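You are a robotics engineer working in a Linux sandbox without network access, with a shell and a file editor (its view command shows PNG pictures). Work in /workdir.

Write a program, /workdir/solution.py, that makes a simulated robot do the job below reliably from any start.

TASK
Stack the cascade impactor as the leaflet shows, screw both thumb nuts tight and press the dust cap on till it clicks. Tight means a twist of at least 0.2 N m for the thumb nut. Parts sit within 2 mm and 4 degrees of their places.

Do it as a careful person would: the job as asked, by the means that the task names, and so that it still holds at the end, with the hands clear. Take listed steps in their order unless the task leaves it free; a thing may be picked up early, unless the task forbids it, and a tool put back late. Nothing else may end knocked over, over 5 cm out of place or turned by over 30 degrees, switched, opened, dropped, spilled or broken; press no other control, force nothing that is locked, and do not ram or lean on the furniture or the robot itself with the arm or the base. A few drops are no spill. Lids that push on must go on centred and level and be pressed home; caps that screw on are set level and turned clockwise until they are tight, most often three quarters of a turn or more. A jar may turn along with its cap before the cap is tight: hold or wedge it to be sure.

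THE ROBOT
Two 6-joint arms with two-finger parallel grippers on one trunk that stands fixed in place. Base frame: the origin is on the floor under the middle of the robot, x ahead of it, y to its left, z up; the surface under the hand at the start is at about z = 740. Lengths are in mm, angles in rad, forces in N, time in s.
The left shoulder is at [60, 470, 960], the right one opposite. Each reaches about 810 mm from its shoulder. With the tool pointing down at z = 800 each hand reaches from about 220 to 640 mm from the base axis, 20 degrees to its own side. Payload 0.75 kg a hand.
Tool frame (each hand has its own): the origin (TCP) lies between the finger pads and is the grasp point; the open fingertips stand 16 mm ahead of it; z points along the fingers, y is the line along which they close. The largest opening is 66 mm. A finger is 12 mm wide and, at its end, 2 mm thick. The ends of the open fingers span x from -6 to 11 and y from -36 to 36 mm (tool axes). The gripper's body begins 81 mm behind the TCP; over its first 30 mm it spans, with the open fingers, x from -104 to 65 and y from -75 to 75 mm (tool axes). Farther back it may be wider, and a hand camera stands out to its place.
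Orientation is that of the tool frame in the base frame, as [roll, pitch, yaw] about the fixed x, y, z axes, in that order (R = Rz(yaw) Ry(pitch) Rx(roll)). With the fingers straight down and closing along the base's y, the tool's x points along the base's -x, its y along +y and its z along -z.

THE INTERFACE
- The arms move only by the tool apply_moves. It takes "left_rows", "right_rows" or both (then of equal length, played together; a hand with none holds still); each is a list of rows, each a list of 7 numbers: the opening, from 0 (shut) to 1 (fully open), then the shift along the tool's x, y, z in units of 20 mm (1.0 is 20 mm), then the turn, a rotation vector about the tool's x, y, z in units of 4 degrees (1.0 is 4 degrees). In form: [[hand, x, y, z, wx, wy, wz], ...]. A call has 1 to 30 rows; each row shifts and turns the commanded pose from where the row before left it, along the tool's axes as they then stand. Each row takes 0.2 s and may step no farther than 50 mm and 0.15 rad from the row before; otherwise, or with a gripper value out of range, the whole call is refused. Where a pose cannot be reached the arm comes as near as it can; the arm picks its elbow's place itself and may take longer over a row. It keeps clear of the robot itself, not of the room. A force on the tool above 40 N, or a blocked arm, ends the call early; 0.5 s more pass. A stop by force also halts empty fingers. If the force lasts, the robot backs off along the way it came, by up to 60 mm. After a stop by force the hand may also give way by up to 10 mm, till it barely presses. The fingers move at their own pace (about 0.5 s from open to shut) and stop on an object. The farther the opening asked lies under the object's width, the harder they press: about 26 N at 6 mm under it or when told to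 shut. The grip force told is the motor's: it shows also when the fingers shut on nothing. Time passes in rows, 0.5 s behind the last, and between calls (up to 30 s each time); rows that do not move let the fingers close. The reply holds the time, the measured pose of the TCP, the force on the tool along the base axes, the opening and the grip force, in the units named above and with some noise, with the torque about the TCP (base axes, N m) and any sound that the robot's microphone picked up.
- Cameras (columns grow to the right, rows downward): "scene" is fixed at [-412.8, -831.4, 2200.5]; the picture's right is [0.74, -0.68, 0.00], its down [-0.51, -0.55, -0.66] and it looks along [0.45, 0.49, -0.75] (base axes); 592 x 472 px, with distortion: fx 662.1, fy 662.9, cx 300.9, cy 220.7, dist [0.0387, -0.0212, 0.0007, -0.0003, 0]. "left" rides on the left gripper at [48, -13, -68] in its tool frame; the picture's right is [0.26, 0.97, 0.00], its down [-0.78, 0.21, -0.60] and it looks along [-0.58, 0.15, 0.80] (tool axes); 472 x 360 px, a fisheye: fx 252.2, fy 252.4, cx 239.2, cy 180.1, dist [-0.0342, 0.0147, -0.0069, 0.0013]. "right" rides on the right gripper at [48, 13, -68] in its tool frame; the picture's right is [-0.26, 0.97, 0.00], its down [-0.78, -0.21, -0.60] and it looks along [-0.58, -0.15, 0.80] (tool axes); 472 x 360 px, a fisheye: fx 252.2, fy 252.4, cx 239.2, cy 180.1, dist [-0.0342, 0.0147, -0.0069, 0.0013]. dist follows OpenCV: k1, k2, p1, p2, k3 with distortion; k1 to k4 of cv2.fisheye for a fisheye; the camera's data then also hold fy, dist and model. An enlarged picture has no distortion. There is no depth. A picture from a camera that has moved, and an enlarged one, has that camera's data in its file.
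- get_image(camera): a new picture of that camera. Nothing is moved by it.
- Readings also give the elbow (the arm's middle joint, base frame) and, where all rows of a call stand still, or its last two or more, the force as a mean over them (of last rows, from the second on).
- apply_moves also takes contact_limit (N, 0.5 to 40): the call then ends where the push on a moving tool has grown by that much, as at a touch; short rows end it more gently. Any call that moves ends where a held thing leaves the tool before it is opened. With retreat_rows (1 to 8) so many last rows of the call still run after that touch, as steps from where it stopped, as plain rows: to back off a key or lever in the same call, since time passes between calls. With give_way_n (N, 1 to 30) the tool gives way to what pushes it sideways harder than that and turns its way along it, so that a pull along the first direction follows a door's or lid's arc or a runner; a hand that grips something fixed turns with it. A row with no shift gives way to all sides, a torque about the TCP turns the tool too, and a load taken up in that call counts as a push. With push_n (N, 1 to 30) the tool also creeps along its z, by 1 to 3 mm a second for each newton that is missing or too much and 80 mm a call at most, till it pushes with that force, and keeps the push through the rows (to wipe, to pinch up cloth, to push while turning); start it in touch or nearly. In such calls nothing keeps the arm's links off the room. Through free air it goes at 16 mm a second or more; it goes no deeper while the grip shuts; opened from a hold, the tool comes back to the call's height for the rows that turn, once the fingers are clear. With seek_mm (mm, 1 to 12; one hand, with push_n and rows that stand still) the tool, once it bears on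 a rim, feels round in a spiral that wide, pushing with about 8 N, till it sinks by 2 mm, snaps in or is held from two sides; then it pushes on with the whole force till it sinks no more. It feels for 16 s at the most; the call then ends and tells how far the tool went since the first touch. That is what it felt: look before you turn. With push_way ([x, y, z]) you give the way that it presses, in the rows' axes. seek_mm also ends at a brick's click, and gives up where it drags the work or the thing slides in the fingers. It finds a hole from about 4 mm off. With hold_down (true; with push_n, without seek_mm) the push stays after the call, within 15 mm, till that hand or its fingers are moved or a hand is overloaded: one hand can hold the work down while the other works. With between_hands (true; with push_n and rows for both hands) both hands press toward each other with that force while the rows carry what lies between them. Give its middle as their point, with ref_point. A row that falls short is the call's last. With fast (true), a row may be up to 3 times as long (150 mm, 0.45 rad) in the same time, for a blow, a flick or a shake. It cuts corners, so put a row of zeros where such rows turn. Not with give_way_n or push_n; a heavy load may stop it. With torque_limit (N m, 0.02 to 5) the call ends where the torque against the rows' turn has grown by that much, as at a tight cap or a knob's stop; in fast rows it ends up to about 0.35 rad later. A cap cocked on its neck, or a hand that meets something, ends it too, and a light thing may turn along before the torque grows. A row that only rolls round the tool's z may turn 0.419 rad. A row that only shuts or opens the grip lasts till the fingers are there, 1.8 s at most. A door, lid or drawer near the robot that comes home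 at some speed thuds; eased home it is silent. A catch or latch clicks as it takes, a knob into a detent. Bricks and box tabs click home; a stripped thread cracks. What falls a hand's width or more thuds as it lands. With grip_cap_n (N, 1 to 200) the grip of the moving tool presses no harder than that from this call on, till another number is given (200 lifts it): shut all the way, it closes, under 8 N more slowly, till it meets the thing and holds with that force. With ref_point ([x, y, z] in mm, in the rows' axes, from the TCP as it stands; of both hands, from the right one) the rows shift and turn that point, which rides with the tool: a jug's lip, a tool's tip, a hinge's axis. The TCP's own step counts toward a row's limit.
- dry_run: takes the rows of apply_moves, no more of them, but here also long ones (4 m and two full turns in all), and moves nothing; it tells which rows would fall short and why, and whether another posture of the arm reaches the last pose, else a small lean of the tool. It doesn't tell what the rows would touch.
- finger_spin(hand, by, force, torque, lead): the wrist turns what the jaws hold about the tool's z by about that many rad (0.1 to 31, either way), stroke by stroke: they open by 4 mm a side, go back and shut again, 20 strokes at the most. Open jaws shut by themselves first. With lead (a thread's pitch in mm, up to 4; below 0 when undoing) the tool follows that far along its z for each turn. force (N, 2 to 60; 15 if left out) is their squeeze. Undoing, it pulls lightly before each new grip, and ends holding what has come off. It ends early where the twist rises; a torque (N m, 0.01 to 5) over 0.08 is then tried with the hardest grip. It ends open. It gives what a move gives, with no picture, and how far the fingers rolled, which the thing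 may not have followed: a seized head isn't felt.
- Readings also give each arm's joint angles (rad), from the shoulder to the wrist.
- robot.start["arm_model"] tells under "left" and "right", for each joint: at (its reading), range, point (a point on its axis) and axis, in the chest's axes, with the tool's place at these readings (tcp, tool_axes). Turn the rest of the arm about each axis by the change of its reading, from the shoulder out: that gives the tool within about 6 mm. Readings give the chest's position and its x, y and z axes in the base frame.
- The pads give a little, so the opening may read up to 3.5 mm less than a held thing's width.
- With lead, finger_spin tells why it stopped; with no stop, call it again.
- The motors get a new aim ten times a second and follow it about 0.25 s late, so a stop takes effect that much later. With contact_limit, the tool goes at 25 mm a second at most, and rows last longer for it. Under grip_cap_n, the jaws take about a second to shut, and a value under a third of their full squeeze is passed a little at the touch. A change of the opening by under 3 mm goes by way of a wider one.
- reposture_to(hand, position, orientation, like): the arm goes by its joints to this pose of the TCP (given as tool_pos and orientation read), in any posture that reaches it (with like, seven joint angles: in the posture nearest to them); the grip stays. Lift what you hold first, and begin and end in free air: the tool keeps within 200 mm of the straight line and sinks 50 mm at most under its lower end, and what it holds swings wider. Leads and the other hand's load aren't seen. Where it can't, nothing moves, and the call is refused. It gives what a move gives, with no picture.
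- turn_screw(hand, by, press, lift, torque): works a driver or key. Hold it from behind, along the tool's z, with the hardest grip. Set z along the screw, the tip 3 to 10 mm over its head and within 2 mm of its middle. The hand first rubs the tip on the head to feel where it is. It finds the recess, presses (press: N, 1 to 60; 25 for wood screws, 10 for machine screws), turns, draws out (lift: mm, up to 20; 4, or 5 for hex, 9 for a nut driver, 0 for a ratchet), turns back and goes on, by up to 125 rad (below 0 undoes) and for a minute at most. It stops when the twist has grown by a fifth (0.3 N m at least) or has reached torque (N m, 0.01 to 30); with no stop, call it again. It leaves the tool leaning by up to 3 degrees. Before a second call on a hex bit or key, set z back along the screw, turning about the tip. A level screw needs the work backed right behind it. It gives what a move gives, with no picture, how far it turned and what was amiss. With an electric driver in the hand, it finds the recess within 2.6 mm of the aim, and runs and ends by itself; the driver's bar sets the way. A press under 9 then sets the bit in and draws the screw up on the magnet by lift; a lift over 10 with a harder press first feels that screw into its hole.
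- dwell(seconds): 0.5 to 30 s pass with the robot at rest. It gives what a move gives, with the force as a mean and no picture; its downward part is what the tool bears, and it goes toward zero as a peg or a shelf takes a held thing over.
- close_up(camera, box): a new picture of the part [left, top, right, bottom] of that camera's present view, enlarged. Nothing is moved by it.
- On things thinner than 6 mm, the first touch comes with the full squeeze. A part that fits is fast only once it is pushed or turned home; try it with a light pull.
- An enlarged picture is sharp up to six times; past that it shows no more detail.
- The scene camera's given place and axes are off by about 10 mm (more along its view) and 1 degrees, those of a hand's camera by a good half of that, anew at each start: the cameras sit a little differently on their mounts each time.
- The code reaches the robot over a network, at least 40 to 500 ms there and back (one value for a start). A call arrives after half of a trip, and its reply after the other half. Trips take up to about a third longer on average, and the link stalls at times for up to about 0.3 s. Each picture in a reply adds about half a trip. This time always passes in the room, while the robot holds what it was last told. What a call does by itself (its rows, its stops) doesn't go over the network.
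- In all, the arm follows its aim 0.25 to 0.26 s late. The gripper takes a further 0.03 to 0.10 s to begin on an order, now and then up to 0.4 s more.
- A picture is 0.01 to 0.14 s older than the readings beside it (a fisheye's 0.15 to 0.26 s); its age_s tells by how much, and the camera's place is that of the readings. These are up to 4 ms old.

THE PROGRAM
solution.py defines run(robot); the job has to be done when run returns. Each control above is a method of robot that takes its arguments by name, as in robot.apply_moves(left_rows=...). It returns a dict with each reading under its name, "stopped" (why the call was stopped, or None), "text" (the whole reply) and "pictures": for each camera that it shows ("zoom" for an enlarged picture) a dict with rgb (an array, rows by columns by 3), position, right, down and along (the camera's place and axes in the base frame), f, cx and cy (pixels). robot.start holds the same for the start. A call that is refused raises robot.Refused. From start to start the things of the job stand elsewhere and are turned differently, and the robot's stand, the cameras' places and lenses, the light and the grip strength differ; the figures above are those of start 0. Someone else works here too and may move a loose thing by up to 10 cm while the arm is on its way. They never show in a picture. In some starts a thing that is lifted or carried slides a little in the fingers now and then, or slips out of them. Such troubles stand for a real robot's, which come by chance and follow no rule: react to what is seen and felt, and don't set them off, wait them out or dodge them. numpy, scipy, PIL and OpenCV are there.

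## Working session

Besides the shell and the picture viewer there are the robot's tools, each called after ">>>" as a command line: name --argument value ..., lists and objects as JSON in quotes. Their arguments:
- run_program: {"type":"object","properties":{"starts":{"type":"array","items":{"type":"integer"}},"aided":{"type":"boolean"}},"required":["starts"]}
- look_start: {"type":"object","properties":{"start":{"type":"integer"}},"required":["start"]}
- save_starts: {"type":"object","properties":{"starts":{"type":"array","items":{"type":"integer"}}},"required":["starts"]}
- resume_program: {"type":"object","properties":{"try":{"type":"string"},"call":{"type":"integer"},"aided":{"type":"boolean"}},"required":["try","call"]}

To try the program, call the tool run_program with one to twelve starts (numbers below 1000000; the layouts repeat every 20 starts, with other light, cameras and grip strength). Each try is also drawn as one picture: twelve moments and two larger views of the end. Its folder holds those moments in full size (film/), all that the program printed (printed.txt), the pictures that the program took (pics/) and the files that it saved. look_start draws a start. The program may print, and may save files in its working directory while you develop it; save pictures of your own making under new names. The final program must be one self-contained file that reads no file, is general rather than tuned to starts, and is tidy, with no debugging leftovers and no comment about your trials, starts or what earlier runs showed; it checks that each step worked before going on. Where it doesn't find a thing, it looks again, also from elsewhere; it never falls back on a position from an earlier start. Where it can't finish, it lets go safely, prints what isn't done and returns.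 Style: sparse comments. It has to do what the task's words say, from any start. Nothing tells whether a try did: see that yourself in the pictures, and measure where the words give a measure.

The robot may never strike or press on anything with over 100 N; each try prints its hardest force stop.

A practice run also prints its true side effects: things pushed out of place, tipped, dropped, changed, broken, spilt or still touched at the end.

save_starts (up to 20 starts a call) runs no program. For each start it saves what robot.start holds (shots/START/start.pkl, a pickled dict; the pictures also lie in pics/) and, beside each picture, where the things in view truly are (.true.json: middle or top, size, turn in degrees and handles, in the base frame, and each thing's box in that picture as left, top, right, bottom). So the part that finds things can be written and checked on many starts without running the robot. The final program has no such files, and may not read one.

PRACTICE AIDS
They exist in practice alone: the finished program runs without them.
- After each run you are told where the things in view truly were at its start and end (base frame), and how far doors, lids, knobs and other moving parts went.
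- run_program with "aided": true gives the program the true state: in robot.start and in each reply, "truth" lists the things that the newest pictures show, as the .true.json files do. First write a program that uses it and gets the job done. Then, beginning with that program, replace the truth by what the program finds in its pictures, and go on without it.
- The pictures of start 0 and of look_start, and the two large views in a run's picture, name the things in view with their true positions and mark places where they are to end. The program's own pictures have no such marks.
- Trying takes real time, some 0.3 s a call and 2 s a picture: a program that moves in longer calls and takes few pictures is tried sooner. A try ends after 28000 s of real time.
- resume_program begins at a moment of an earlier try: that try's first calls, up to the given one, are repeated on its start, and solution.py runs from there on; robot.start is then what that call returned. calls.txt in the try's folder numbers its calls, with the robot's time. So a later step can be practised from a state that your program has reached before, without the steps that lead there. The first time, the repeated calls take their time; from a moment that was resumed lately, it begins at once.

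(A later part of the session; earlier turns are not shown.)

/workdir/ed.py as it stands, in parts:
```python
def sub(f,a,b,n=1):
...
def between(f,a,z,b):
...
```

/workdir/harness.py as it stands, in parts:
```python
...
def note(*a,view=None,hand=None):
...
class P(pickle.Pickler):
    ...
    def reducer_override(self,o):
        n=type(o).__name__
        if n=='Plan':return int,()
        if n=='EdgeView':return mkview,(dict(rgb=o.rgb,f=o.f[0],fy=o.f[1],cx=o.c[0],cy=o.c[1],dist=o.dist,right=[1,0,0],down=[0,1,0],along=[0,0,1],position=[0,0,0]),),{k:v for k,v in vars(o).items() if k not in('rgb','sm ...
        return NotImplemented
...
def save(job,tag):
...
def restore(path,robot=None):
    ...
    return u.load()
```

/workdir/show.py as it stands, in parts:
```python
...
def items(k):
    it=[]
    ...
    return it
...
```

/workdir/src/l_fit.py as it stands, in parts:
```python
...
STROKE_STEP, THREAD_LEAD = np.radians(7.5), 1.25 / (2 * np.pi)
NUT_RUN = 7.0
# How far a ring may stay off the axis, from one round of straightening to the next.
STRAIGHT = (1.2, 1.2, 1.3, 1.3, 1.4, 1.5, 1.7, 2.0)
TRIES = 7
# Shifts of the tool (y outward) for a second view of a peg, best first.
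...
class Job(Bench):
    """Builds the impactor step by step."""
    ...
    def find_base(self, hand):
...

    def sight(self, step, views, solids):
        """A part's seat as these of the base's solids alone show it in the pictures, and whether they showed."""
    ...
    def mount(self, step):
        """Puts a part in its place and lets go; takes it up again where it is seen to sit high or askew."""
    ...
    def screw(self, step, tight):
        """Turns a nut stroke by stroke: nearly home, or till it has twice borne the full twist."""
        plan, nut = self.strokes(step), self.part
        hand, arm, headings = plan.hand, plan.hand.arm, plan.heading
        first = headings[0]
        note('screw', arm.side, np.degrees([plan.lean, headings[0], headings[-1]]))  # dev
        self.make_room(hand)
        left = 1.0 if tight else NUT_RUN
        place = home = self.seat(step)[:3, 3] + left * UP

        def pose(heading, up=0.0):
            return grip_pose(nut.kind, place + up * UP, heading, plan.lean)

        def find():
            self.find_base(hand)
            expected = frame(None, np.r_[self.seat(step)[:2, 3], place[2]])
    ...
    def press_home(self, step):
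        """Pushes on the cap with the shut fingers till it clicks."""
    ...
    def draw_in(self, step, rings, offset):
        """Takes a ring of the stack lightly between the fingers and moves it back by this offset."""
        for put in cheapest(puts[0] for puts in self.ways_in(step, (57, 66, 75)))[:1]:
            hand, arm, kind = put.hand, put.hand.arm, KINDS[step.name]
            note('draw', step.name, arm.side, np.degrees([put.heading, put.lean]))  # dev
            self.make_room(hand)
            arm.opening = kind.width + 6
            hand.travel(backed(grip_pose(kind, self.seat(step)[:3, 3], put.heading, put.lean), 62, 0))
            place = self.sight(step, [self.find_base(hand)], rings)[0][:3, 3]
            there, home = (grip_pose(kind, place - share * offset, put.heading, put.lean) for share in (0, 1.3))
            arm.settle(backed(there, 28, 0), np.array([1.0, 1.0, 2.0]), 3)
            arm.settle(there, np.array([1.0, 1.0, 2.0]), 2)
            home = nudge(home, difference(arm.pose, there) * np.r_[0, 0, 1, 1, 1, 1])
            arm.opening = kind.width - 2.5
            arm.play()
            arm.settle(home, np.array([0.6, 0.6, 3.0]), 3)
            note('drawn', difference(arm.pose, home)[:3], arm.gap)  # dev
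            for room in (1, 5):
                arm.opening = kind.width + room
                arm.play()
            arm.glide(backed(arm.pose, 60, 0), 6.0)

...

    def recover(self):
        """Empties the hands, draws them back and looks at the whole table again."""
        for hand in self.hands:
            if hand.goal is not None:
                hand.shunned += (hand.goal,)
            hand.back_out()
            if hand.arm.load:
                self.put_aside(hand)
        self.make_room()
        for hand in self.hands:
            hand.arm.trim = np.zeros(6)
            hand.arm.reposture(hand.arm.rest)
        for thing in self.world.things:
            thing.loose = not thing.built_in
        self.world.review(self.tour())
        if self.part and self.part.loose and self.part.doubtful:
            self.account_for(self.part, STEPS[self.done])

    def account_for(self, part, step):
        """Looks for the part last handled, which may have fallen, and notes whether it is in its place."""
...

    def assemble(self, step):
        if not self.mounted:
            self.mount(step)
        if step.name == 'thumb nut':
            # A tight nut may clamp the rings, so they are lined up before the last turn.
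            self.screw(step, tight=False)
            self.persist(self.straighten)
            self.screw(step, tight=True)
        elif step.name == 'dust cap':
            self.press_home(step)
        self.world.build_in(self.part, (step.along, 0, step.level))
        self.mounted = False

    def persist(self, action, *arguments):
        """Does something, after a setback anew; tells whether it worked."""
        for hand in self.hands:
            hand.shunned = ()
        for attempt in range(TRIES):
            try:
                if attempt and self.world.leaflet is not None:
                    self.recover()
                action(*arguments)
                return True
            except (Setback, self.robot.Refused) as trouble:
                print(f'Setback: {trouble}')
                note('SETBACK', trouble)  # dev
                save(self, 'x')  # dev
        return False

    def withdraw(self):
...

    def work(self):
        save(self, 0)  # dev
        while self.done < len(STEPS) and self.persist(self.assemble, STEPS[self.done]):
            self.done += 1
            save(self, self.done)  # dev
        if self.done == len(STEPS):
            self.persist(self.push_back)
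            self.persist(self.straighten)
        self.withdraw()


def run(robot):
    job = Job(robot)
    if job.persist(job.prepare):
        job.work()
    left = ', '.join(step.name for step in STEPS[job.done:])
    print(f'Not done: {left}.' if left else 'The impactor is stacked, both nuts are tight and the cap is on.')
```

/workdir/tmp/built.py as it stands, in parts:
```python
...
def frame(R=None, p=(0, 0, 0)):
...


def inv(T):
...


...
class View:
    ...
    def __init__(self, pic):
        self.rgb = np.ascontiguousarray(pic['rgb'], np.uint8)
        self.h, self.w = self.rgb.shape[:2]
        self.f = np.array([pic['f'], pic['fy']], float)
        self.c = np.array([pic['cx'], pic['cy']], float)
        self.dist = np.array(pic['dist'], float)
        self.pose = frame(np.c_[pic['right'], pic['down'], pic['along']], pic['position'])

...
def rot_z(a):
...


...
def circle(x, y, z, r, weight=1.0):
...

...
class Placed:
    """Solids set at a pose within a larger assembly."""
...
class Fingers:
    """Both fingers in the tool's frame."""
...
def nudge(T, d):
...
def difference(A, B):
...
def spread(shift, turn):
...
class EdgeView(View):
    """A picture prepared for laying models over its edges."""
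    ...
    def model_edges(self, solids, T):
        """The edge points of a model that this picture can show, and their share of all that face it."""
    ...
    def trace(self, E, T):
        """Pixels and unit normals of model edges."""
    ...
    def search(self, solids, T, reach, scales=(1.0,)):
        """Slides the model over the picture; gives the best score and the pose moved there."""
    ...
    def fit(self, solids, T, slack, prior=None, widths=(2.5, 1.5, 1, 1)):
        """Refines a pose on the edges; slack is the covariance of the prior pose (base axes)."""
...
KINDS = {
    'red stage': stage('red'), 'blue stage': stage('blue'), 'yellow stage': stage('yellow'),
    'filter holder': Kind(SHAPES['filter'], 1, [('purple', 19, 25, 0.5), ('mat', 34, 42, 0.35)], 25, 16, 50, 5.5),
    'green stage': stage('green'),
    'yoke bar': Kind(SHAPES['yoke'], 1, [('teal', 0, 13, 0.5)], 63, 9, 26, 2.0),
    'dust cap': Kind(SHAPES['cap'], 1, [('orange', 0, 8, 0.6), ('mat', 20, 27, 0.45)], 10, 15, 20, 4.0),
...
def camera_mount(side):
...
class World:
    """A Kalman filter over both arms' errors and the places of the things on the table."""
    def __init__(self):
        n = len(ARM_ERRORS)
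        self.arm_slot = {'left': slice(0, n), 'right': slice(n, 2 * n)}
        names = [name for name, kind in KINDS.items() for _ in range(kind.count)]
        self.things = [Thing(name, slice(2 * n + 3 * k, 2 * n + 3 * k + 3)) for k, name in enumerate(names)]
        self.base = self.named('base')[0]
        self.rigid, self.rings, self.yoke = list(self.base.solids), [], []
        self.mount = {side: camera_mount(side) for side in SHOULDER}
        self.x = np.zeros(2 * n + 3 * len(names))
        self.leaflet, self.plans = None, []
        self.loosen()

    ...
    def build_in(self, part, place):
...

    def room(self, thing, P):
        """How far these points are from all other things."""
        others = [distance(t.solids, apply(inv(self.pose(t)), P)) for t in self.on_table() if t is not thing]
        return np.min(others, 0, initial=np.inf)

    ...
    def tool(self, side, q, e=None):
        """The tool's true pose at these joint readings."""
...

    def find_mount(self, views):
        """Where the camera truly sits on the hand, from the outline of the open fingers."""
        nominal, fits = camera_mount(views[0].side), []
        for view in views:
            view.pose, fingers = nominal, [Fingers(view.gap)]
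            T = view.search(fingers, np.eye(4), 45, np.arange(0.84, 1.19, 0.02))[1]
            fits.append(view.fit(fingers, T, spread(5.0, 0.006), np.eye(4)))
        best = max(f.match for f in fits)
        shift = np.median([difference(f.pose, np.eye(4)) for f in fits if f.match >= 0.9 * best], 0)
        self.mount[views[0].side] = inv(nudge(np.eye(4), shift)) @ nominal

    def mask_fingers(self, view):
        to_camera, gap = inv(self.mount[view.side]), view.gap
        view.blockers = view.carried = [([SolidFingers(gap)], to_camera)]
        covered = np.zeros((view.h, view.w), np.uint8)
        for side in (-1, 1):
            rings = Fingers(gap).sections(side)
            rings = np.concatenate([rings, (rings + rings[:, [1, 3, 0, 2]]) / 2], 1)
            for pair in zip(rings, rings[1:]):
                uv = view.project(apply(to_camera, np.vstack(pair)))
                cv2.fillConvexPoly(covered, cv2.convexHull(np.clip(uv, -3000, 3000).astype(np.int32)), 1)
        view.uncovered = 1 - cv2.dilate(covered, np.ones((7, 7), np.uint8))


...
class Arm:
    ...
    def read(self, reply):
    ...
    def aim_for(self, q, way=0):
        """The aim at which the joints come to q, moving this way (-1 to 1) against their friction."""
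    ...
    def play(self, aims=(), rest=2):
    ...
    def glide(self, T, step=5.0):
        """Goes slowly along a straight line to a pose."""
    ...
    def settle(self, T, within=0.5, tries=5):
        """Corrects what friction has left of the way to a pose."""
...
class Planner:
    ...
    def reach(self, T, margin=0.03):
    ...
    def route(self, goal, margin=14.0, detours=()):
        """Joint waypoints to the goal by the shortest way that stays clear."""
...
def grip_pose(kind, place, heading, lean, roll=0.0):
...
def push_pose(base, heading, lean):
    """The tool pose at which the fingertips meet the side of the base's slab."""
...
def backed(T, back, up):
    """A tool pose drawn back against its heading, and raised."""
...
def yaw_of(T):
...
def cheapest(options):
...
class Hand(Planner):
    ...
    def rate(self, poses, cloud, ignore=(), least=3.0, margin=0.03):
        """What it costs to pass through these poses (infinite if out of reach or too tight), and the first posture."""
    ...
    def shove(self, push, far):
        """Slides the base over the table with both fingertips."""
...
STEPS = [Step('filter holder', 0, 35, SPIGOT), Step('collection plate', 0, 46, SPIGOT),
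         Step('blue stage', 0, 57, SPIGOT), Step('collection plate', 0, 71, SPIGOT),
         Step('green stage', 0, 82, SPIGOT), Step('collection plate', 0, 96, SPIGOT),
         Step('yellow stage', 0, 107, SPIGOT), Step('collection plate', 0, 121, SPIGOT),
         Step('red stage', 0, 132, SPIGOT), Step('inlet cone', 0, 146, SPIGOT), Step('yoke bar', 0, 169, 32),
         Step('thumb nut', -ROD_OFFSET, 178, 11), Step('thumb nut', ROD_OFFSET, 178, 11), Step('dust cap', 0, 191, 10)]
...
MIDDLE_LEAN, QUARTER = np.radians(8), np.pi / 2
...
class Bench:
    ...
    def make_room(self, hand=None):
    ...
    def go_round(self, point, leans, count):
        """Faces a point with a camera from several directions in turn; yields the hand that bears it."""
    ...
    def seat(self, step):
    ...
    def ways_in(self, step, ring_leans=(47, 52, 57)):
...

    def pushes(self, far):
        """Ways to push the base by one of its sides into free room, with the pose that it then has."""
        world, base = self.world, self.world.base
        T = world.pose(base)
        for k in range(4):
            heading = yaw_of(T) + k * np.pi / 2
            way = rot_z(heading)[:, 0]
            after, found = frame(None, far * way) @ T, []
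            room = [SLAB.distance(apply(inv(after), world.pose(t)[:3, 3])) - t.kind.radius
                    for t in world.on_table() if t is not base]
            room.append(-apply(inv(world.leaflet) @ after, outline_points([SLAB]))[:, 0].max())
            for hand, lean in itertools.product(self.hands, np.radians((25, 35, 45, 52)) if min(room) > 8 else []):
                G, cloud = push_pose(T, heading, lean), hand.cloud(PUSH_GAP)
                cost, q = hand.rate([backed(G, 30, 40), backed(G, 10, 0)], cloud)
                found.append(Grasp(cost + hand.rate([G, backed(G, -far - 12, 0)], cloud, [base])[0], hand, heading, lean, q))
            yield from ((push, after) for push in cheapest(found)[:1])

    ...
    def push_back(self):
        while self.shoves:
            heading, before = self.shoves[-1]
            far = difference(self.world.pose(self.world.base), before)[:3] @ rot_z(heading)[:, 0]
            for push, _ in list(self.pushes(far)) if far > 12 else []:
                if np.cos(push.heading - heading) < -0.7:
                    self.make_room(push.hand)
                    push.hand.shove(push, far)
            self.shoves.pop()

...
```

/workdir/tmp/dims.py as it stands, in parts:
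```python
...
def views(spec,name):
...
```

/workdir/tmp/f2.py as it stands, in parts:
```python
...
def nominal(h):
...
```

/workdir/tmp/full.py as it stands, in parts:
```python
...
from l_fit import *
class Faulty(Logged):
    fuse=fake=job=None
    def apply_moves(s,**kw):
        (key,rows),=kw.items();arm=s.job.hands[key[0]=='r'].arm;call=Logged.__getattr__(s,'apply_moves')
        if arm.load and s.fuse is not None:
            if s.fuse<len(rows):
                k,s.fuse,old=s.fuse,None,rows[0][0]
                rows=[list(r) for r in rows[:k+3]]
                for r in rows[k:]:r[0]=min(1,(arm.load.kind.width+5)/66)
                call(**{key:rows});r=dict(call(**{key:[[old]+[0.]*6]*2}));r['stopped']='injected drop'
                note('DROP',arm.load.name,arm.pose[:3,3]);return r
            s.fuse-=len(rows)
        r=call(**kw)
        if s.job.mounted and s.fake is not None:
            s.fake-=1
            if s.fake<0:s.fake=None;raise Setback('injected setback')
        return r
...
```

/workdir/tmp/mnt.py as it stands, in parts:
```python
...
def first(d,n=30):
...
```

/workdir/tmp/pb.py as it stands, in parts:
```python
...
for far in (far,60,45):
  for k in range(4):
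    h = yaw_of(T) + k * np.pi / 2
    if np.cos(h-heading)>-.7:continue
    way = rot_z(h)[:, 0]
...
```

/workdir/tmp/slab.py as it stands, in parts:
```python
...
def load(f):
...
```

```bash
cd /workdir && export OMP_NUM_THREADS=1 && cat > tmp/mnt3.py <<'E'
import sys,pickle,time;sys.path[:0]=['/workdir/src','/workdir']
from l_fit import *
np.set_printoptions(precision=1,suppress=True,linewidth=200,sign=' ',floatmode='fixed')
D=pickle.load(open('tmp/mnt.pkl','rb'));ims=[]
for key,ps in D.items():
    side=key[1];nominal=camera_mount(side);views=[]
    for p,gap in ps:
        v=EdgeView(p);v.side,v.gap=side,gap;views.append(v)
    W=World();W.find_mount(views);old=nominal@inv(W.mount[side])
    t0=time.time()
    bright=np.max([v.rgb for v in views],(0,3))
    level=cv2.threshold(bright,0,255,cv2.THRESH_OTSU)[0]
    sil=np.clip(bright,0.6*level,1.3*level)
    view=EdgeView(dict(ps[0][0],rgb=np.dstack(3*[sil])));view.pose=nominal;fingers=[Fingers(ps[0][1])]
    fits=[]
    for scale in np.arange(0.8,1.25,0.04):
        T=view.search(fingers,np.eye(4),60,[scale])[1]
        T=view.search(fingers,T,12,(0.96,0.98,1,1.02,1.04))[1]
        fits.append(view.fit(fingers,T,spread(5.0,0.006),np.eye(4),(8,6,4,3,2,1.5,1,1)))
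    best=max(fits,key=lambda f:f.match)
    fs=[v.fit(fingers,best.pose,spread(5.0,0.006),np.eye(4),(1.5,1,1)) for v in views]
    m=max(f.match for f in fs)
    new=np.median([difference(f.pose,np.eye(4)) for f in fs if f.match>=.9*m],0)
    o=difference(old,np.eye(4));s=[1,1,1,1e3,1e3,1e3]
    print(key[0][4:].ljust(10),side[0],int(level),o[:3],f'{best.match:.2f}',sum(np.linalg.norm((f.pose-best.pose)[:3,3])<.5 for f in fits),(difference(best.pose,np.eye(4))-o)*s,f'{m:.2f}',(new-o)*s,round(time.time()-t0,1))
    if key in[('029_start68','left'),('026_start3010','left')] or (best.match<.8 and len(ims)<8):
        im=cv2.resize(view.rgb,None,fx=1,fy=1).copy()
        uv,_=view.trace(view.model_edges(fingers,best.pose)[0],best.pose)
        for u in uv[::2]:cv2.circle(im,tuple(np.round(u).astype(int)),0,(255,0,0),-1)
        ims.append(im)
ims+=[ims[0]*0]*(-len(ims)%3)
cv2.imwrite('tmp/a.png',np.vstack([np.hstack(ims[k:k+3]) for k in range(0,len(ims),3)])[...,::-1])
E
python tmp/mnt3.py > tmp/mnt3.txt; awk 'NR%4==1' tmp/mnt3.txt; grep "start68\|3010" tmp/mnt3.txt
```

```text
start10    l 106 [ 2.1  5.7 -6.8] 0.99 12 [-0.1 -0.1 -0.2 -0.3 -0.6 -1.8] 0.99 [-0.0 -0.0  0.0 -0.2 -0.3 -0.2] 0.3
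start13    l 110 [ 6.0 -1.4  2.1] 0.98 11 [-0.0 -0.1 -0.3  0.5  0.0 -0.3] 0.99 [-0.0 -0.0  0.0  0.2 -0.2  0.1] 0.3
start15    l 89 [ 7.2 -4.2 -6.3] 0.98 12 [-0.0 -0.0 -0.2 -0.3 -1.0 -0.3] 0.95 [-0.0 -0.0  0.0 -0.0  0.2  0.0] 0.3
start18    l 101 [ 1.3  2.0  3.4] 0.98 12 [-0.0 -0.0 -0.2 -0.8  0.1  0.0] 0.96 [-0.0 -0.0  0.0  0.1 -0.1 -0.1] 0.3
start2     l 80 [ 5.6 -2.5 -0.1] 0.97 12 [-0.0 -0.0 -0.2  0.6 -1.3  1.2] 0.96 [ 0.0  0.0 -0.0 -0.0  0.1  0.2] 0.3
start5     l 117 [-3.4 -0.3  9.7] 0.98 12 [-0.0 -0.0 -0.1 -0.3  0.2 -0.3] 0.98 [-0.0  0.0 -0.0  0.0 -0.0 -0.0] 0.3
start1000  l 109 [-6.1 -2.9 12.9] 0.99 10 [-0.1 -0.1 -0.2 -0.5  0.2 -1.7] 0.98 [-0.0 -0.0 -0.0 -0.2  0.4 -0.3] 0.3
start1107  l 98 [-8.2  5.8  3.9] 0.98 12 [-0.0 -0.1 -0.1  0.2 -0.8 -1.0] 0.99 [ 0.0 -0.0 -0.0 -0.1 -0.1 -0.0] 0.3
start13    l 110 [ 6.0 -1.4  2.1] 0.98 11 [-0.0 -0.1 -0.3  0.2  0.2 -0.5] 0.99 [ 0.0  0.0  0.0  0.0 -0.2 -0.0] 0.3
start16    l 103 [-1.4  0.2  1.2] 0.98 12 [ 0.0 -0.1 -0.3  0.8 -0.3 -0.0] 0.98 [ 0.0  0.0  0.0 -0.1  0.1  0.1] 0.3
start28    l 98 [ 2.3 -2.4 -2.5] 0.99 12 [-0.0 -0.0 -0.2  0.3 -0.6 -0.4] 0.99 [-0.0 -0.0 -0.0 -0.0 -0.0 -0.0] 0.3
start32    l 111 [-10.9  -6.8   1.7] 0.99 11 [ 0.0 -0.1 -0.3 -0.2 -0.4 -1.1] 0.99 [-0.0 -0.0  0.0  0.0  0.0 -0.0] 0.3
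start2000  l 95 [ 0.6 -1.2  5.8] 0.99 12 [-0.1 -0.1 -0.2  0.0  2.3 -1.2] 0.98 [-0.0  0.0 -0.0 -0.1  0.1  0.1] 0.3
start2008  l 102 [-3.3 -1.2 -0.9] 0.98 12 [-0.0 -0.0 -0.1  0.0 -0.1 -0.7] 0.98 [-0.0 -0.0  0.0 -0.1  0.1 -0.1] 0.3
start2016  l 105 [-2.7  3.3 -3.1] 0.98 12 [-0.0 -0.0 -0.1 -0.3 -0.4 -0.8] 0.98 [ 0.0  0.0 -0.0  0.1 -0.0  0.1] 0.3
start3004  l 96 [-0.4 -2.6  0.9] 0.98 12 [ 0.0 -0.0 -0.3  0.5 -0.8  1.1] 0.97 [ 0.0 -0.0  0.0 -0.0 -0.0 -0.1] 0.3
start40    l 98 [-0.2  1.3 -0.6] 0.98 12 [-0.0 -0.1 -0.2  0.2 -0.1 -0.9] 0.98 [ 0.0  0.0  0.0 -0.1  0.0  0.1] 0.3
start42    l 117 [-5.2 -1.0  4.0] 0.99 11 [-0.0 -0.1 -0.1  1.3 -0.6 -1.5] 0.98 [ 0.0 -0.0  0.0  0.1 -0.0 -0.0] 0.3
start45    l 100 [-2.2  4.3  3.6] 0.98 12 [-0.0 -0.1 -0.1  0.2 -1.3 -1.2] 0.98 [-0.0  0.0  0.0  0.1  0.0  0.0] 0.3
start47    l 101 [-7.1  4.1  3.7] 0.99 11 [-0.0 -0.1 -0.2 -0.4 -0.4 -1.6] 0.99 [ 0.0 -0.0  0.0 -0.1 -0.0 -0.1] 0.3
start53    l 110 [-1.5 -3.1  2.1] 0.99 12 [-0.0 -0.1 -0.3 -0.7  0.1 -0.5] 0.99 [ 0.0  0.0 -0.0 -0.0 -0.1  0.0] 0.3
start58    l 99 [ -4.0  -0.0 -10.9] 0.96 11 [ 0.1 -0.0 -0.2 -0.6 -0.9  0.4] 0.96 [ 0.0  0.0 -0.0  0.3  0.2  0.2] 0.3
start68    l 96 [ 2.1  7.0 -4.4] 0.97 12 [-1.3  2.6  4.8  0.6  2.8 14.5] 0.97 [-1.3  2.7  4.9  0.2  2.7 15.3] 0.3
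start73    l 104 [ 1.9 -5.2 -4.3] 0.98 12 [-0.1 -0.0 -0.1 -0.4  0.3 -0.4] 0.97 [-0.0 -0.0  0.0 -0.0 -0.2  0.0] 0.3
start3010  l 108 [  1.1 -15.2  -8.4] 0.89 12 [-0.8  0.7  1.8 -0.4  0.0  5.0] 0.97 [-0.8  0.8  2.1 -0.1 -0.1  6.5] 0.3
start3010  r 108 [ 6.3 -2.3 -7.5] 0.99 12 [-0.0  0.0 -0.1  0.3 -1.2  0.2] 0.99 [ 0.0  0.0  0.0  0.0 -0.2  0.0] 0.3
start68    l 96 [ 2.1  7.0 -4.4] 0.97 12 [-1.3  2.6  4.8  0.6  2.8 14.5] 0.97 [-1.3  2.7  4.9  0.2  2.7 15.3] 0.3
start68    r 99 [-10.1  -3.8   7.5] 0.99 11 [-0.0  0.1 -0.1 -0.2  0.2  1.4] 0.97 [-0.0  0.0 -0.0 -0.1  0.1  0.1] 0.3
```

View /workdir/tmp/a.png

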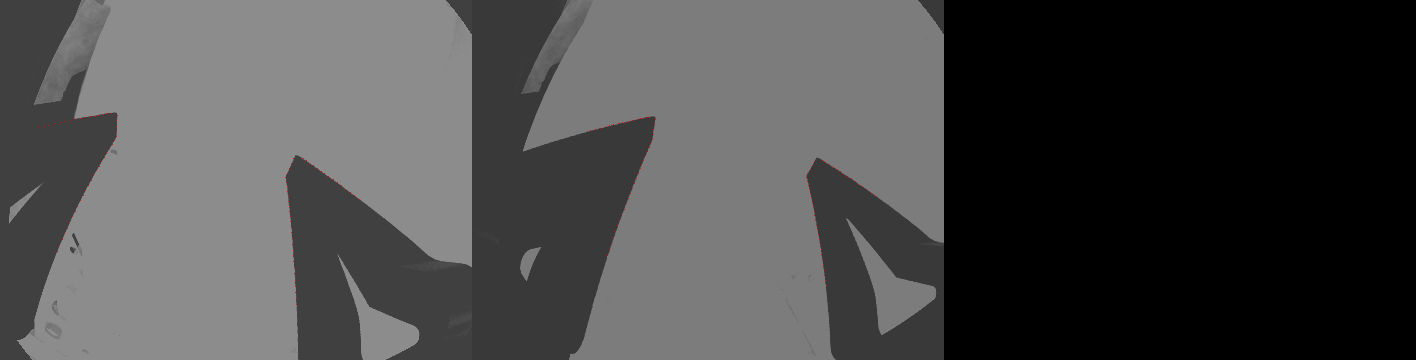

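```bash
cd /workdir && export OMP_NUM_THREADS=1 && python - <<'E'
import re,numpy as np
for l in open('tmp/mnt3.txt'):
    v=[np.array(x.split(),float) for x in re.findall(r'\[([^\]]*)\]',l)]
    w=re.sub(r'\[[^\]]*\]','',l).split()
    if abs(v[2][:3]).max()>.15 or float(w[3])<.95 or int(w[4])<8:print(l,end='')
E
cat ed.py; grep -n "built_in\|self.done\|\.done\|build_in" src/*.py tmp/mock*.py tmp/full.py | cut -c1-170; cat tmp/mock.py | head -70
```

```text
start3010  l 108 [  1.1 -15.2  -8.4] 0.89 12 [-0.8  0.7  1.8 -0.4  0.0  5.0] 0.97 [-0.8  0.8  2.1 -0.1 -0.1  6.5] 0.3
start68    l 96 [ 2.1  7.0 -4.4] 0.97 12 [-1.3  2.6  4.8  0.6  2.8 14.5] 0.97 [-1.3  2.7  4.9  0.2  2.7 15.3] 0.3
def sub(f,a,b,n=1):
    f=[g for g in __import__('glob').glob('/workdir/src/'+f+'_*.py')][0] if len(f)==1 else f
    s=open(f).read();assert s.count(a)>=1,(f,a);assert n!=1 or s.count(a)==1,(f,a,s.count(a));open(f,'w').write(s.replace(a,b))
def between(f,a,z,b):
    "replaces from the start of a up to the start of z"
    f=__import__('glob').glob('/workdir/src/'+f+'_*.py')[0]
    s=open(f).read();assert s.count(a)==1,(a,s.count(a));i=s.index(a);j=s.index(z,i);open(f,'w').write(s[:i]+b+s[j:])
src/g_world.py:39:        self.loose, self.built_in = True, False
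src/g_world.py:90:    def build_in(self, part, place):
src/g_world.py:94:        part.built_in = True
src/l_fit.py:18:        self.done, self.mounted = 0, False
src/l_fit.py:298:            thing.loose = not thing.built_in
src/l_fit.py:301:            self.account_for(self.part, STEPS[self.done])
src/l_fit.py:325:        self.world.build_in(self.part, (step.along, 0, step.level))
src/l_fit.py:356:        while self.done < len(STEPS) and self.persist(self.assemble, STEPS[self.done]):
src/l_fit.py:357:            self.done += 1
src/l_fit.py:358:            save(self, self.done)  # dev
src/l_fit.py:359:        if self.done == len(STEPS):
src/l_fit.py:369:    left = ', '.join(step.name for step in STEPS[job.done:])
tmp/mock.py:15:    j=s.arm.robot.job;st=STEPS[j.done]
tmp/mock.py:25:        st=STEPS[min(s.job.done,13)];w=KINDS[st.name].width
tmp/mock.py:46:    print(k,end=' ');job.work();print('done',job.done,'t',round(R.t),'pics',R.pics,'cpu',round(time.time()-t0),'picks',sum(a[0]=='==' for a in LOG),'sights
tmp/mock2.py:15:    j=s.arm.robot.job;st=STEPS[j.done]
tmp/mock2.py:25:        st=STEPS[min(s.job.done,13)];w=KINDS[st.name].width
tmp/full.py:47:        job.done=int(k)
tmp/full.py:55:        close(s,thing,T);n=count[job.done]=count.get(job.done,0)+1
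tmp/full.py:56:        robot.fuse=int(g.integers(5,75)) if n<3 and g.random()<(.35 if job.done>7 else .08) else None
tmp/full.py:57:        robot.fake=int(g.integers(0,60 if 'nut' in thing.name else 10 if 'cap' in thing.name else 3)) if n<3 and g.random()<(.3 if job.done>9 else .05) els
tmp/full.py:60:    print('done',job.done)
# control-flow test with an ideal robot and perfect sight, on true layouts with random arm errors
import sys;sys.path[:0]=['/workdir','/workdir/tmp']
from pl import *
import l_fit,j_hand,g_world,k_job
LOG=[]
for m in (l_fit,j_hand,g_world,k_job):m.note=lambda *a,**k:LOG.append(a)
l_fit.save=lambda *a:None
class V:
    carried=[];blockers=[]
    def fit(s,so,T,*a,**k):return Fit(T,np.eye(6),np.zeros(6),.8,1,100)
def look(s,*f):
    s.view=V();s.sees_load=True;s.view.side,s.view.q=s.arm.side,s.arm.q;s.arm.robot.pics+=1;return True
Hand.look=look
def bf(s,t,e):
    j=s.arm.robot.job;st=STEPS[j.done]
    return inv(s.arm.pose)@j.seat(st)@frame(None,(0,0,max(7-s.arm.robot.turn*.2,0)*('nut' in st.name)))
Hand.between_fingers=bf
World.review=lambda s,v:None;Bench.tour=lambda s:[]
class Robot:
    Refused=KeyError
    def __init__(s,job):
        s.job=job;s.T={h.arm.side:forward(h.arm.side,h.arm.q) for h in job.hands};s.turn=0;s.t=0;s.pics=0;s.low=99
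    def reply(s,side,gap):
        arm=s.job.hands[side=='right'].arm;q=inverse(side,s.T[side],arm.aim,-.2);q=q+(q+arm.trim-arm.aim_for(q));T=forward(side,q)
        st=STEPS[min(s.job.done,13)];w=KINDS[st.name].width
        w=next((k for k in (w,50,27,26,20) if abs(gap+10-k)<.1),0)
        if 'nut' in st.name and s.job.mounted:s.turn+=bool(w)*abs(difference(T,forward(side,arm.q))[5])
        else:s.turn=0
        return {side+'_orientation':Rotation.from_matrix(T[:3,:3]).as_euler('xyz'),side+'_tool_pos':T[:3,3],side+'_joint angles':np.insert(q*arm.signs,2,0),
          side+'_finger_gap':max(gap,w-1),side+'_ft_force':[0,0,15],side+'_ft_torque':[0,0,.4*(s.turn>36 and w>0)],'heard':'snap','stopped':None}
    def apply_moves(s,**k):
        (key,rows),=k.items();side=key[:-5];assert len(rows)<=30
        for r in rows:s.T[side]=s.T[side]@frame(rot(np.array(r[4:])*ROW_TURN),np.array(r[1:4])*20)
        s.t+=.2*len(rows)+.9
        return s.reply(side,rows[-1][0]*66)
    def reposture_to(s,hand,position,orientation,like):
        s.T[hand]=frame(Rotation.from_euler('xyz',orientation).as_matrix(),position);s.t+=1.2
        return s.reply(hand,s.job.hands[hand=='right'].arm.opening)
af=Arm.aim_for;Arm.aim_for=lambda s,q,way=0:af(s,q)
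for k in map(int,sys.argv[1:]):
    job=make(k%20);R=job.robot=Robot(job);W=job.world;t0=time.time();LOG.clear();g=np.random.default_rng(k)
    if k>=20:
        W.x[:56]=g.normal(size=56)*np.tile(ARM_ERRORS,2)*.6;W.leaflet[:2,3]+=g.normal(size=2)*3
    b0=W.x[W.base.slot].copy()
    for h in job.hands:h.arm.robot=R;h.arm.reposture(h.arm.rest)
    print(k,end=' ');job.work();print('done',job.done,'t',round(R.t),'pics',R.pics,'cpu',round(time.time()-t0),'picks',sum(a[0]=='==' for a in LOG),'sights',sum(a[0]=='sight' for a in LOG),(W.x[W.base.slot]-b0).round(1),flush=True)
```

```bash
cd /workdir && export OMP_NUM_THREADS=1 && cat > tmp/e1.py <<'E'
import sys;sys.path[:0]=['/workdir']
from ed import *
sub('b',"        self.rgb = np.ascontiguousarray(pic['rgb'], np.uint8)","        self.pic, self.rgb = pic, np.ascontiguousarray(pic['rgb'], np.uint8)")
sub('/workdir/harness.py',"('rgb','smooth',","('pic','rgb','smooth',")
between('g','    def find_mount(self, views):','    def mask_fingers','''    def find_mount(self, views):
        """Where the camera truly sits on the hand, from the open fingers: they stay dark in all these pictures."""
        nominal, fingers, slack = camera_mount(views[0].side), [Fingers(views[0].gap)], spread(5.0, 0.006)
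        brightest = np.max([view.rgb for view in views], (0, 3))
        level = cv2.threshold(brightest, 0, 255, cv2.THRESH_OTSU)[0]
        outline = EdgeView(dict(views[0].pic, rgb=np.dstack(3 * [np.clip(brightest, 0.6 * level, 1.3 * level)])))
        for view in (outline, *views):
            view.pose = nominal
        fits = []
        for scale in np.arange(0.8, 1.25, 0.04):
            T = outline.search(fingers, np.eye(4), 60, [scale])[1]
            T = outline.search(fingers, T, 12, np.linspace(0.96, 1.04, 5))[1]
            fits.append(outline.fit(fingers, T, slack, np.eye(4), (8, 6, 4, 3, 2, 1.5, 1, 1)))
        rough = max(fits, key=lambda f: f.match).pose
        fits = [view.fit([Fingers(view.gap)], rough, slack, np.eye(4), (1.5, 1, 1)) for view in views]
        best = max(f.match for f in fits)
        shift = np.median([difference(f.pose, np.eye(4)) for f in fits if f.match >= 0.9 * best], 0)
        self.mount[views[0].side] = inv(nudge(np.eye(4), shift)) @ nominal

''')
sub('g',"        self.rigid, self.rings, self.yoke = list(self.base.solids), [], []\n","        self.rigid, self.rings, self.yoke, self.built = list(self.base.solids), [], [], {}\n")
between('g','    def build_in(self, part, place):','    def room(self','''    def build_in(self, part, place):
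        """Adds a part to the base's model at this place; with None, the model leaves it out for now."""
        part.built_in = True
        self.built[part] = [Placed(part.solids, frame(None, place))] if place else []
        self.rigid, self.rings, self.yoke = list(self.base.kind.solids), [], []
        for other, solids in self.built.items():
            {'thumb nut': self.rigid, 'yoke bar': self.yoke}.get(other.name, self.rings).extend(solids)
        self.base.solids = self.rigid + self.rings + self.yoke

''')
sub('l',"NUT_RUN = 7.0\n","# How high a nut stands above its seat when it is set on, and when it is nearly home.\nNUT_RUN, NUT_SLACK = 7.0, 1.0\n")
sub('l',"        self.done, self.mounted = 0, False\n","""        self.tasks = [(self.install, step) for step in STEPS]
        self.tasks[-1:-1] = [(self.tighten, step) for step in STEPS if step.name == 'thumb nut']
        self.mounted, self.installed, self.bow = False, {}, 0.0
""")
sub('l',"left = 1.0 if tight else NUT_RUN","left = NUT_SLACK if tight else NUT_RUN")
between('l',"            arm.settle(home, np.array([0.6, 0.6, 3.0]), 3)","    def recover(self):",'''            trim = arm.trim
            arm.settle(home, np.array([0.6, 0.6, 3.0]), 4)
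            note('drawn', difference(arm.pose, home)[:3], arm.gap)  # dev
            # Ease off before letting go, or the arm springs aside and brushes the ring.
            held, arm.trim = arm.pose, trim
            arm.play([arm.aim_for(arm.q)], rest=0)
            for room in (1, 6):
                arm.opening = kind.width + room
                arm.play()
            arm.glide(backed(held, 60, 0), 6.0)

    def straighten(self):
        """Rings have play and wander as the base is jolted; those that stand out are drawn back to the axis."""
        world = self.world
        for allowed in STRAIGHT:
            views = [self.find_base(hand) for hand in self.go_round(self.seat(STEPS[5])[:3, 3], (15, 30), 3)]
            groups = [world.rings[k - 1:k + 2] for k in range(1, len(world.rings))]
            axis, *places = (self.sight(STEPS[0], views, solids)[0][:3, 3] * [1, 1, 0] for solids in (world.rigid, *groups))
            k = np.linalg.norm(places - axis, axis=1).argmax()
            note('bow', *(places - axis)[:, :2])  # dev
            self.bow = np.linalg.norm(places[k] - axis)
            if self.bow < allowed:
                return
            ring = min(k + 1, len(groups) - 1)
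            self.draw_in(STEPS[ring], groups[ring - 1], places[k] - axis)

''')
sub('l',"STRAIGHT = (1.2, 1.2, 1.3, 1.3, 1.4, 1.5, 1.7, 2.0)\nTRIES = 7","STRAIGHT = (1.2, 1.2, 1.3, 1.4, 1.5, 1.6, 1.7, 1.8, 1.9, np.inf)\nTOLERANCE = 2.0\nTRIES = 7")
sub('l',"self.account_for(self.part, STEPS[self.done])","self.account_for(self.part, self.tasks[0][1])")
between('l',"    def assemble(self, step):","    def persist(self",'''    def install(self, step):
        if not self.mounted:
            self.mount(step)
        if step.name == 'thumb nut':
            self.screw(step, tight=False)
        elif step.name == 'dust cap':
            self.press_home(step)
        self.world.build_in(self.part, (step.along, 0, step.level + NUT_SLACK * (step.name == 'thumb nut')))
        self.mounted, self.installed[step] = False, self.part

    def tighten(self, step):
        """A tight nut may clamp the rings, so they are lined up first."""
        self.persist(self.straighten)
        self.part = self.installed[step]
        self.world.build_in(self.part, None)
        self.screw(step, tight=True)
        self.world.build_in(self.part, (step.along, 0, step.level))

''')
s=open('/workdir/src/l_fit.py').read();i=s.index('    def work(self):')
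open('/workdir/src/l_fit.py','w').write(s[:i]+'''    def work(self):
        save(self, 0)  # dev
        while self.tasks and self.persist(*self.tasks[0]):
            del self.tasks[0]
            save(self, 16 - len(self.tasks))  # dev
        if not self.tasks:
            self.persist(self.push_back)
            self.persist(self.straighten)
        self.withdraw()


def run(robot):
    job = Job(robot)
    if job.persist(job.prepare):
        job.work()
    left = [f'{action.__name__} the {step.name}' for action, step in job.tasks]
    left += [f'line up the rings, which stand {job.bow:.1f} mm off'] * bool(job.bow > TOLERANCE)
    print(f"Not done: {', '.join(left)}." if left else 'The impactor is stacked, both nuts are tight and the cap is on.')
''')
sub('/workdir/tmp/full.py',"class Faulty(Logged):","Job.done=property(lambda s:16-len(s.tasks))\nclass Faulty(Logged):")
sub('/workdir/tmp/full.py',"job.done=int(k)","job.tasks=[(job.install,STEPS[k])]")
for m in('mock','mock2'):
    f=f'/workdir/tmp/{m}.py'
    sub(f,"STEPS[j.done]","j.tasks[0][1]");sub(f,"STEPS[min(s.job.done,13)]","s.job.tasks[0][1] if s.job.tasks else STEPS[13]")
    sub(f,"LOG=[]","LOG=[];l_fit.Job.done=property(lambda s:16-len(s.tasks))")
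    sub(f,"        else:s.turn=0","        elif s.job.done in(13,14):s.turn=37\n        else:s.turn=0")
E
python tmp/e1.py && python build.py && cat tmp/pl.py | head -30 && timeout 500 python tmp/mock.py 8 13; cat > tmp/pb2.py <<'E'
import sys,glob;sys.path[:0]=['/workdir/src','/workdir']
from harness import *
from l_fit import *
np.set_printoptions(precision=1,suppress=True,linewidth=200)
job=restore(glob.glob('runs/029_start73/state_14_*')[0]);world=job.world;base=world.base
T=world.pose(base);h=np.radians(-98.675);far=83;hand=job.hands[0]
for skew in (0,.1,.2,.3):
  for gap in (46,30):
    o=[]
    for lean in np.radians((25, 35, 45, 52)):
        G, cloud = push_pose(T, h+skew, lean), hand.cloud(gap)
        o+=[hand.rate([backed(G, 30, 40), backed(G, 10, 0)], cloud)[0],hand.rate([G, backed(G, -far - 12, 0)], cloud, [base])[0]]
    print(skew,gap,np.array(o))
E
python tmp/pb2.py
```

```text
unused: []
2181 lines; long: []
# offline planning test on true layouts
import sys,time;sys.path.insert(0,'/workdir')
from dev import *
from l_fit import *
class Fake:
    def __init__(s,k):s.start=pickle.load(open(f'/workdir/shots/{k}/start.pkl','rb'))
def make(k,seed=0):
    job=Job(Fake(k));W=job.world;free=list(W.things);np.random.default_rng(seed).shuffle(free)
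    for u in TR[k]:
        T=frame(rot_z(np.radians(u['yaw'])),(*u['centre'][:2],TABLE))
        if u['name']=='leaflet':W.leaflet=T@frame(rot_z(np.pi/2))@frame(None,(-57.5,0,0));continue
        t=[t for t in free if t.name.split()[-1]==u['name'].split()[-1]][0];free.remove(t);W.put(t,T,1)
    job.origin=W.pose(W.base)[:2,3]
    return job
if __name__=='__main__':
  for k in map(int,sys.argv[1:]):
    job=make(k);W=job.world;out=[];t0=time.time()
    for step in STEPS:
        ways=job.ways_in(step);things=[t for t in W.named(step.name) if t in W.on_table()]
        if not things:out.append('none');continue
        plans=cheapest(t for thing in things for t in job.direct(thing,W.pose(thing),ways));tag=''
        for thing in things if ways else []:
            r=job.relay(thing,ways,plans[0].cost-4 if plans else np.inf)
            if r:
                tag=f'[{r[0].take.hand.arm.side[0]}{r[0].cost:.0f}]';W.put(thing,r[1],1);plans=job.direct(thing,W.pose(thing),job.ways_in(step));break
        if plans:
            p=plans[0];out.append(f'{tag}{p.take.hand.arm.side[0].upper()}{np.degrees(p.put.lean):.0f}:{p.cost:.0f}');t=p.thing
        else:out.append(f'FAIL{len(ways)}');t=things[0]
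        t.loose=False
        if 'nut' in step.name:
8 done 16 t 1214 pics 125 cpu 32 picks 14 sights 143 [0. 0. 0.]
13 done 16 t 1280 pics 126 cpu 59 picks 14 sights 143 [ 0. -0.  0.]
0 46 [inf inf inf inf inf inf inf inf]
0 30 [inf inf inf inf inf inf inf inf]
0.1 46 [inf 0.8 inf 1.5 1.1 2.7 1.1 inf]
0.1 30 [inf 0.8 inf 1.5 1.  2.7 1.  inf]
0.2 46 [inf 0.6 inf 0.8 1.9 0.9 2.  1. ]
0.2 30 [inf 0.6 inf 0.8 1.4 0.9 1.4 1. ]
0.3 46 [inf 0.8 inf 0.9 inf 0.9 inf 0.7]
0.3 30 [inf 0.8 inf 0.9 inf 0.9 inf 0.7]
```

```bash
cd /workdir && export OMP_NUM_THREADS=1 && python - <<'E'
import sys;sys.path[:0]=['/workdir']
from ed import *
sub('k',"    def pushes(self, far):","    def pushes(self, far, skews=(0.0,)):")
sub('k',"""        for k in range(4):
            heading = yaw_of(T) + k * np.pi / 2
""","""        for skew, k in itertools.product(skews, range(4)):
            heading = yaw_of(T) + k * QUARTER + skew
""")
sub('k',"after, found = frame(None, far * way) @ T, []","after, found = frame(None, far * way) @ T @ frame(rot_z(skew)), []")
between('k',"            for push, _ in list(self.pushes(far)) if far > 12 else []:","            self.shoves.pop()","""            for push, _ in self.pushes(far, (0.0, -0.1, 0.1)) if far > 12 else []:
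                if np.cos(push.heading - heading) < -0.7:
                    self.make_room(push.hand)
                    push.hand.shove(push, far)
                    break
""")
E
python build.py; cat runs/028_start74/printed.txt; ls runs/028_start74 runs/028_start74/film; head -5 runs/028_start74/calls.txt; ls runs/028_start74/pics | head -4;  ls runs/028_start74/pics | grep png | sed 's/_left.png/L/;s/_right.png/R/' | sort -n | tr '\n' ' '
```

```text
unused: []
2182 lines; long: []
Setback: left arm: stopped in row 10 (left hand): the held thing left the tool; the commanded pose is now the measured one
Setback: left arm: stopped in row 30 (left hand): the force on the tool passed its limit at 40 N (the readings are from after the stop); the commanded pose is now the measured one
The impactor is stacked, both nuts are tight and the cap is on.
runs/028_start74:
calls.txt
film
film.png
pics
printed.txt
solution.py

runs/028_start74/film:
00_0s.png
01_60s.png
02_119s.png
03_226s.png
04_359s.png
05_573s.png
06_832s.png
07_1027s.png
08_1262s.png
09_1635s.png
10_2012s.png
11_2389s.png
1 1.8 s reposture_to
2 3.9 s reposture_to
3 7.6 s apply_moves
4 7.8 s get_image
5 10.8 s apply_moves
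000_left.json
000_left.png
000_right.json
000_right.png
000L 000R 000_scene.png 005L 007L 010L 012L 015L 017L 021R 024R 026R 029R 031R 034R 041R 043R 051R 054R 056R 066R 071R 074R 078R 081R 083R 091R 099L 102L 110L 112L 118L 122L 124L 131L 134L 137L 144L 149L 151L 156L 158L 160L 168L 176R 179R 185R 187R 190R 199R 207L 210L 224L 226L 228L 230L 232L 235L 238R 240R 242R 244R 247R 249R 254L 257L 260L 263L 268L 270L 277L 281L 283L 288L 293L 295L 299L 302L 304L 311L 315L 317L 325L 327L 332L 336L 338L 345L 347L 349L 355L 363R 365R 370R 372R 374R 384R 390L 392L 397L 400L 402L 412L 417L 419L 424L 426L 428L 443L 447L 449L 456L 458L 460L 470L 474L 481L 490L 496L 505L 513L 519L 525L 532L 538L 545L 551L 564L 576L 593L 597R 600R 605L 622L 626R 629R 633L 645L 659L 676L 678L 684L 686L 688L 696L 702R 711R 717R 724R 734R 740R 747R 756R 764R 774R 780R 786R 795R 804R 813R 821R 829R 838R 845R 851R 859R 869R 882R 885R 889L 894R 908R 919R 936R 952R 954R 960R 962R 965R 971R 976L 989L 993R 996R 1009L 1011L 1013L 1015L 1017L 1019L 1022R 1024R 1026R 1028R 1030R 1032R 1036L 1041R 1044R 1047R 1062R 1065R 1069L 1074R 1088R 1091R 1096L 1101R 1116R 1119R 1123L 1128R 1143R 1146R 1150L 
```

```bash
cd /workdir && export OMP_NUM_THREADS=1 && sed -n 984,1062p runs/028_start74/calls.txt | tr '\n' ';' | sed 's/apply_moves/m/g;s/get_image/IMG/g;s/reposture_to/REP/g'; cat > tmp/fs.py <<'E'
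import sys,glob;sys.path[:0]=['/workdir/src','/workdir']
from harness import *
from l_fit import *
np.set_printoptions(precision=1,suppress=True,linewidth=200)
job=restore(glob.glob('runs/029_start74/state_14_*')[0]);world=job.world;base=world.base
print(world.x[base.slot],world.leaflet[:3,3])
for step in STEPS[1:9]:
    put=cheapest(puts[0] for puts in job.ways_in(step, (57, 66, 75)))[0]
    hand,arm,kind=put.hand,put.hand.arm,KINDS[step.name];arm.q=arm.rest;arm.opening=56
    T=backed(grip_pose(kind, job.seat(step)[:3, 3], put.heading, put.lean), 62, 0)
    r=hand.route(hand.reach(T,0))
    print(step.name,arm.side,np.degrees([put.heading,put.lean]),round(put.cost,1),[(q.round(2).tolist(),world.tool(arm.side,q)[:3,3]) for q in r])
E
python tmp/fs.py; python mont.py tmp/a.png 4 1 runs/028_start74/pics/{989_left,993_right,996_right,1009_left,1015_left,1017_left,1019_left,1036_left}.png
```

```text
984 2125.0 s m;985 2126.2 s m;986 2127.9 s m;987 2129.6 s m;988 2131.3 s m;989 2132.9 s m;990 2134.0 s m;991 2137.7 s m;992 2138.9 s REP;993 2145.7 s m;994 2148.6 s m;995 2148.8 s IMG;996 2150.2 s REP;997 2156.7 s m;998 2156.9 s IMG;999 2158.3 s REP;1000 2163.9 s m;1001 2169.1 s m;1002 2169.2 s IMG;1003 2176.2 s m;1004 2177.1 s REP;1005 2183.8 s m;1006 2186.1 s m;1007 2186.3 s IMG;1008 2190.0 s m;1009 2192.6 s m;1010 2194.3 s m;1011 2195.4 s m;1012 2197.1 s m;1013 2198.8 s m;1014 2200.5 s m;1015 2202.1 s m;1016 2203.2 s m;1017 2206.9 s m;1018 2208.1 s REP;1019 2215.6 s m;1020 2219.1 s m;1021 2219.3 s IMG;1022 2220.7 s REP;1023 2225.3 s m;1024 2225.4 s IMG;1025 2226.9 s REP;1026 2232.4 s m;1027 2237.6 s m;1028 2237.8 s IMG;1029 2244.6 s m;1030 2245.4 s REP;1031 2252.2 s m;1032 2254.7 s m;1033 2254.9 s IMG;1034 2258.5 s m;1035 2260.2 s m;1036 2262.9 s m;1037 2264.6 s m;1038 2265.7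 s m;1039 2267.4 s m;1040 2269.1 s m;1041 2271.3 s m;1042 2272.4 s m;1043 2273.5 s m;1044 2277.2 s m;1045 2278.4 s REP;1046 2286.0 s m;1047 2290.1 s m;1048 2290.2 s IMG;1049 2291.6 s REP;1050 2298.8 s m;1051 2298.9 s IMG;1052 2300.4 s REP;1053 2305.9 s m;1054 2311.1 s m;1055 2311.2 s IMG;1056 2318.0 s m;1057 2319.0 s REP;1058 2325.8 s m;1059 2328.1 s m;1060 2328.3 s IMG;1061 2331.9 s m;1062 2334.6 s m;[407.4  30.6  -1. ] [530. -82. 740.]
collection plate right [29.7 66. ] 5.9 [([1.24, 0.73, 1.88, -2.14, 0.85, 2.72], array([346.9,  -3.9, 805.7]))]
blue stage right [29.7 66. ] 5.9 [([1.24, 0.69, 1.89, -2.12, 0.83, 2.69], array([346.9,  -3.9, 817.7]))]
collection plate left [24.7 75. ] 5.4 [([-1.39, 1.15, 0.94, 1.23, 1.66, -2.12], array([343.1,   1.1, 828.8]))]
green stage left [24.7 75. ] 5.3 [([-1.39, 0.86, 0.94, 1.27, 1.75, -1.84], array([343.1,   1.1, 990.8])), ([-1.39, 1.12, 0.95, 1.23, 1.66, -2.1], array([343.1,   1.1, 840.8]))]
collection plate left [24.7 75. ] 5.3 [([-1.38, 0.84, 0.92, 1.27, 1.76, -1.81], array([ 343.1,    1.1, 1003.8])), ([-1.39, 1.09, 0.96, 1.23, 1.67, -2.09], array([343.1,   1.1, 853.8]))]
yellow stage left [24.7 75. ] 5.3 [([-1.38, 0.83, 0.9, 1.28, 1.77, -1.78], array([ 343.1,    1.1, 1015.8])), ([-1.39, 1.06, 0.97, 1.24, 1.67, -2.07], array([343.1,   1.1, 865.8]))]
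collection plate left [24.7 75. ] 5.5 [([-1.38, 0.82, 0.88, 1.28, 1.78, -1.75], array([ 343.1,    1.1, 1028.8])), ([-1.39, 1.04, 0.98, 1.24, 1.68, -2.05], array([343.1,   1.1, 878.8]))]Traceback (most recent call last):
  File "/workdir/tmp/fs.py", line 8, in <module>
    put=cheapest(puts[0] for puts in job.ways_in(step, (57, 66, 75)))[0]
        ~~~~~~~~~~~~~~~~~~~~~~~~~~~~~~~~~~~~~~~~~~~~~~~~~~~~~~~~~~~~~^^^
IndexError: list index out of range
```

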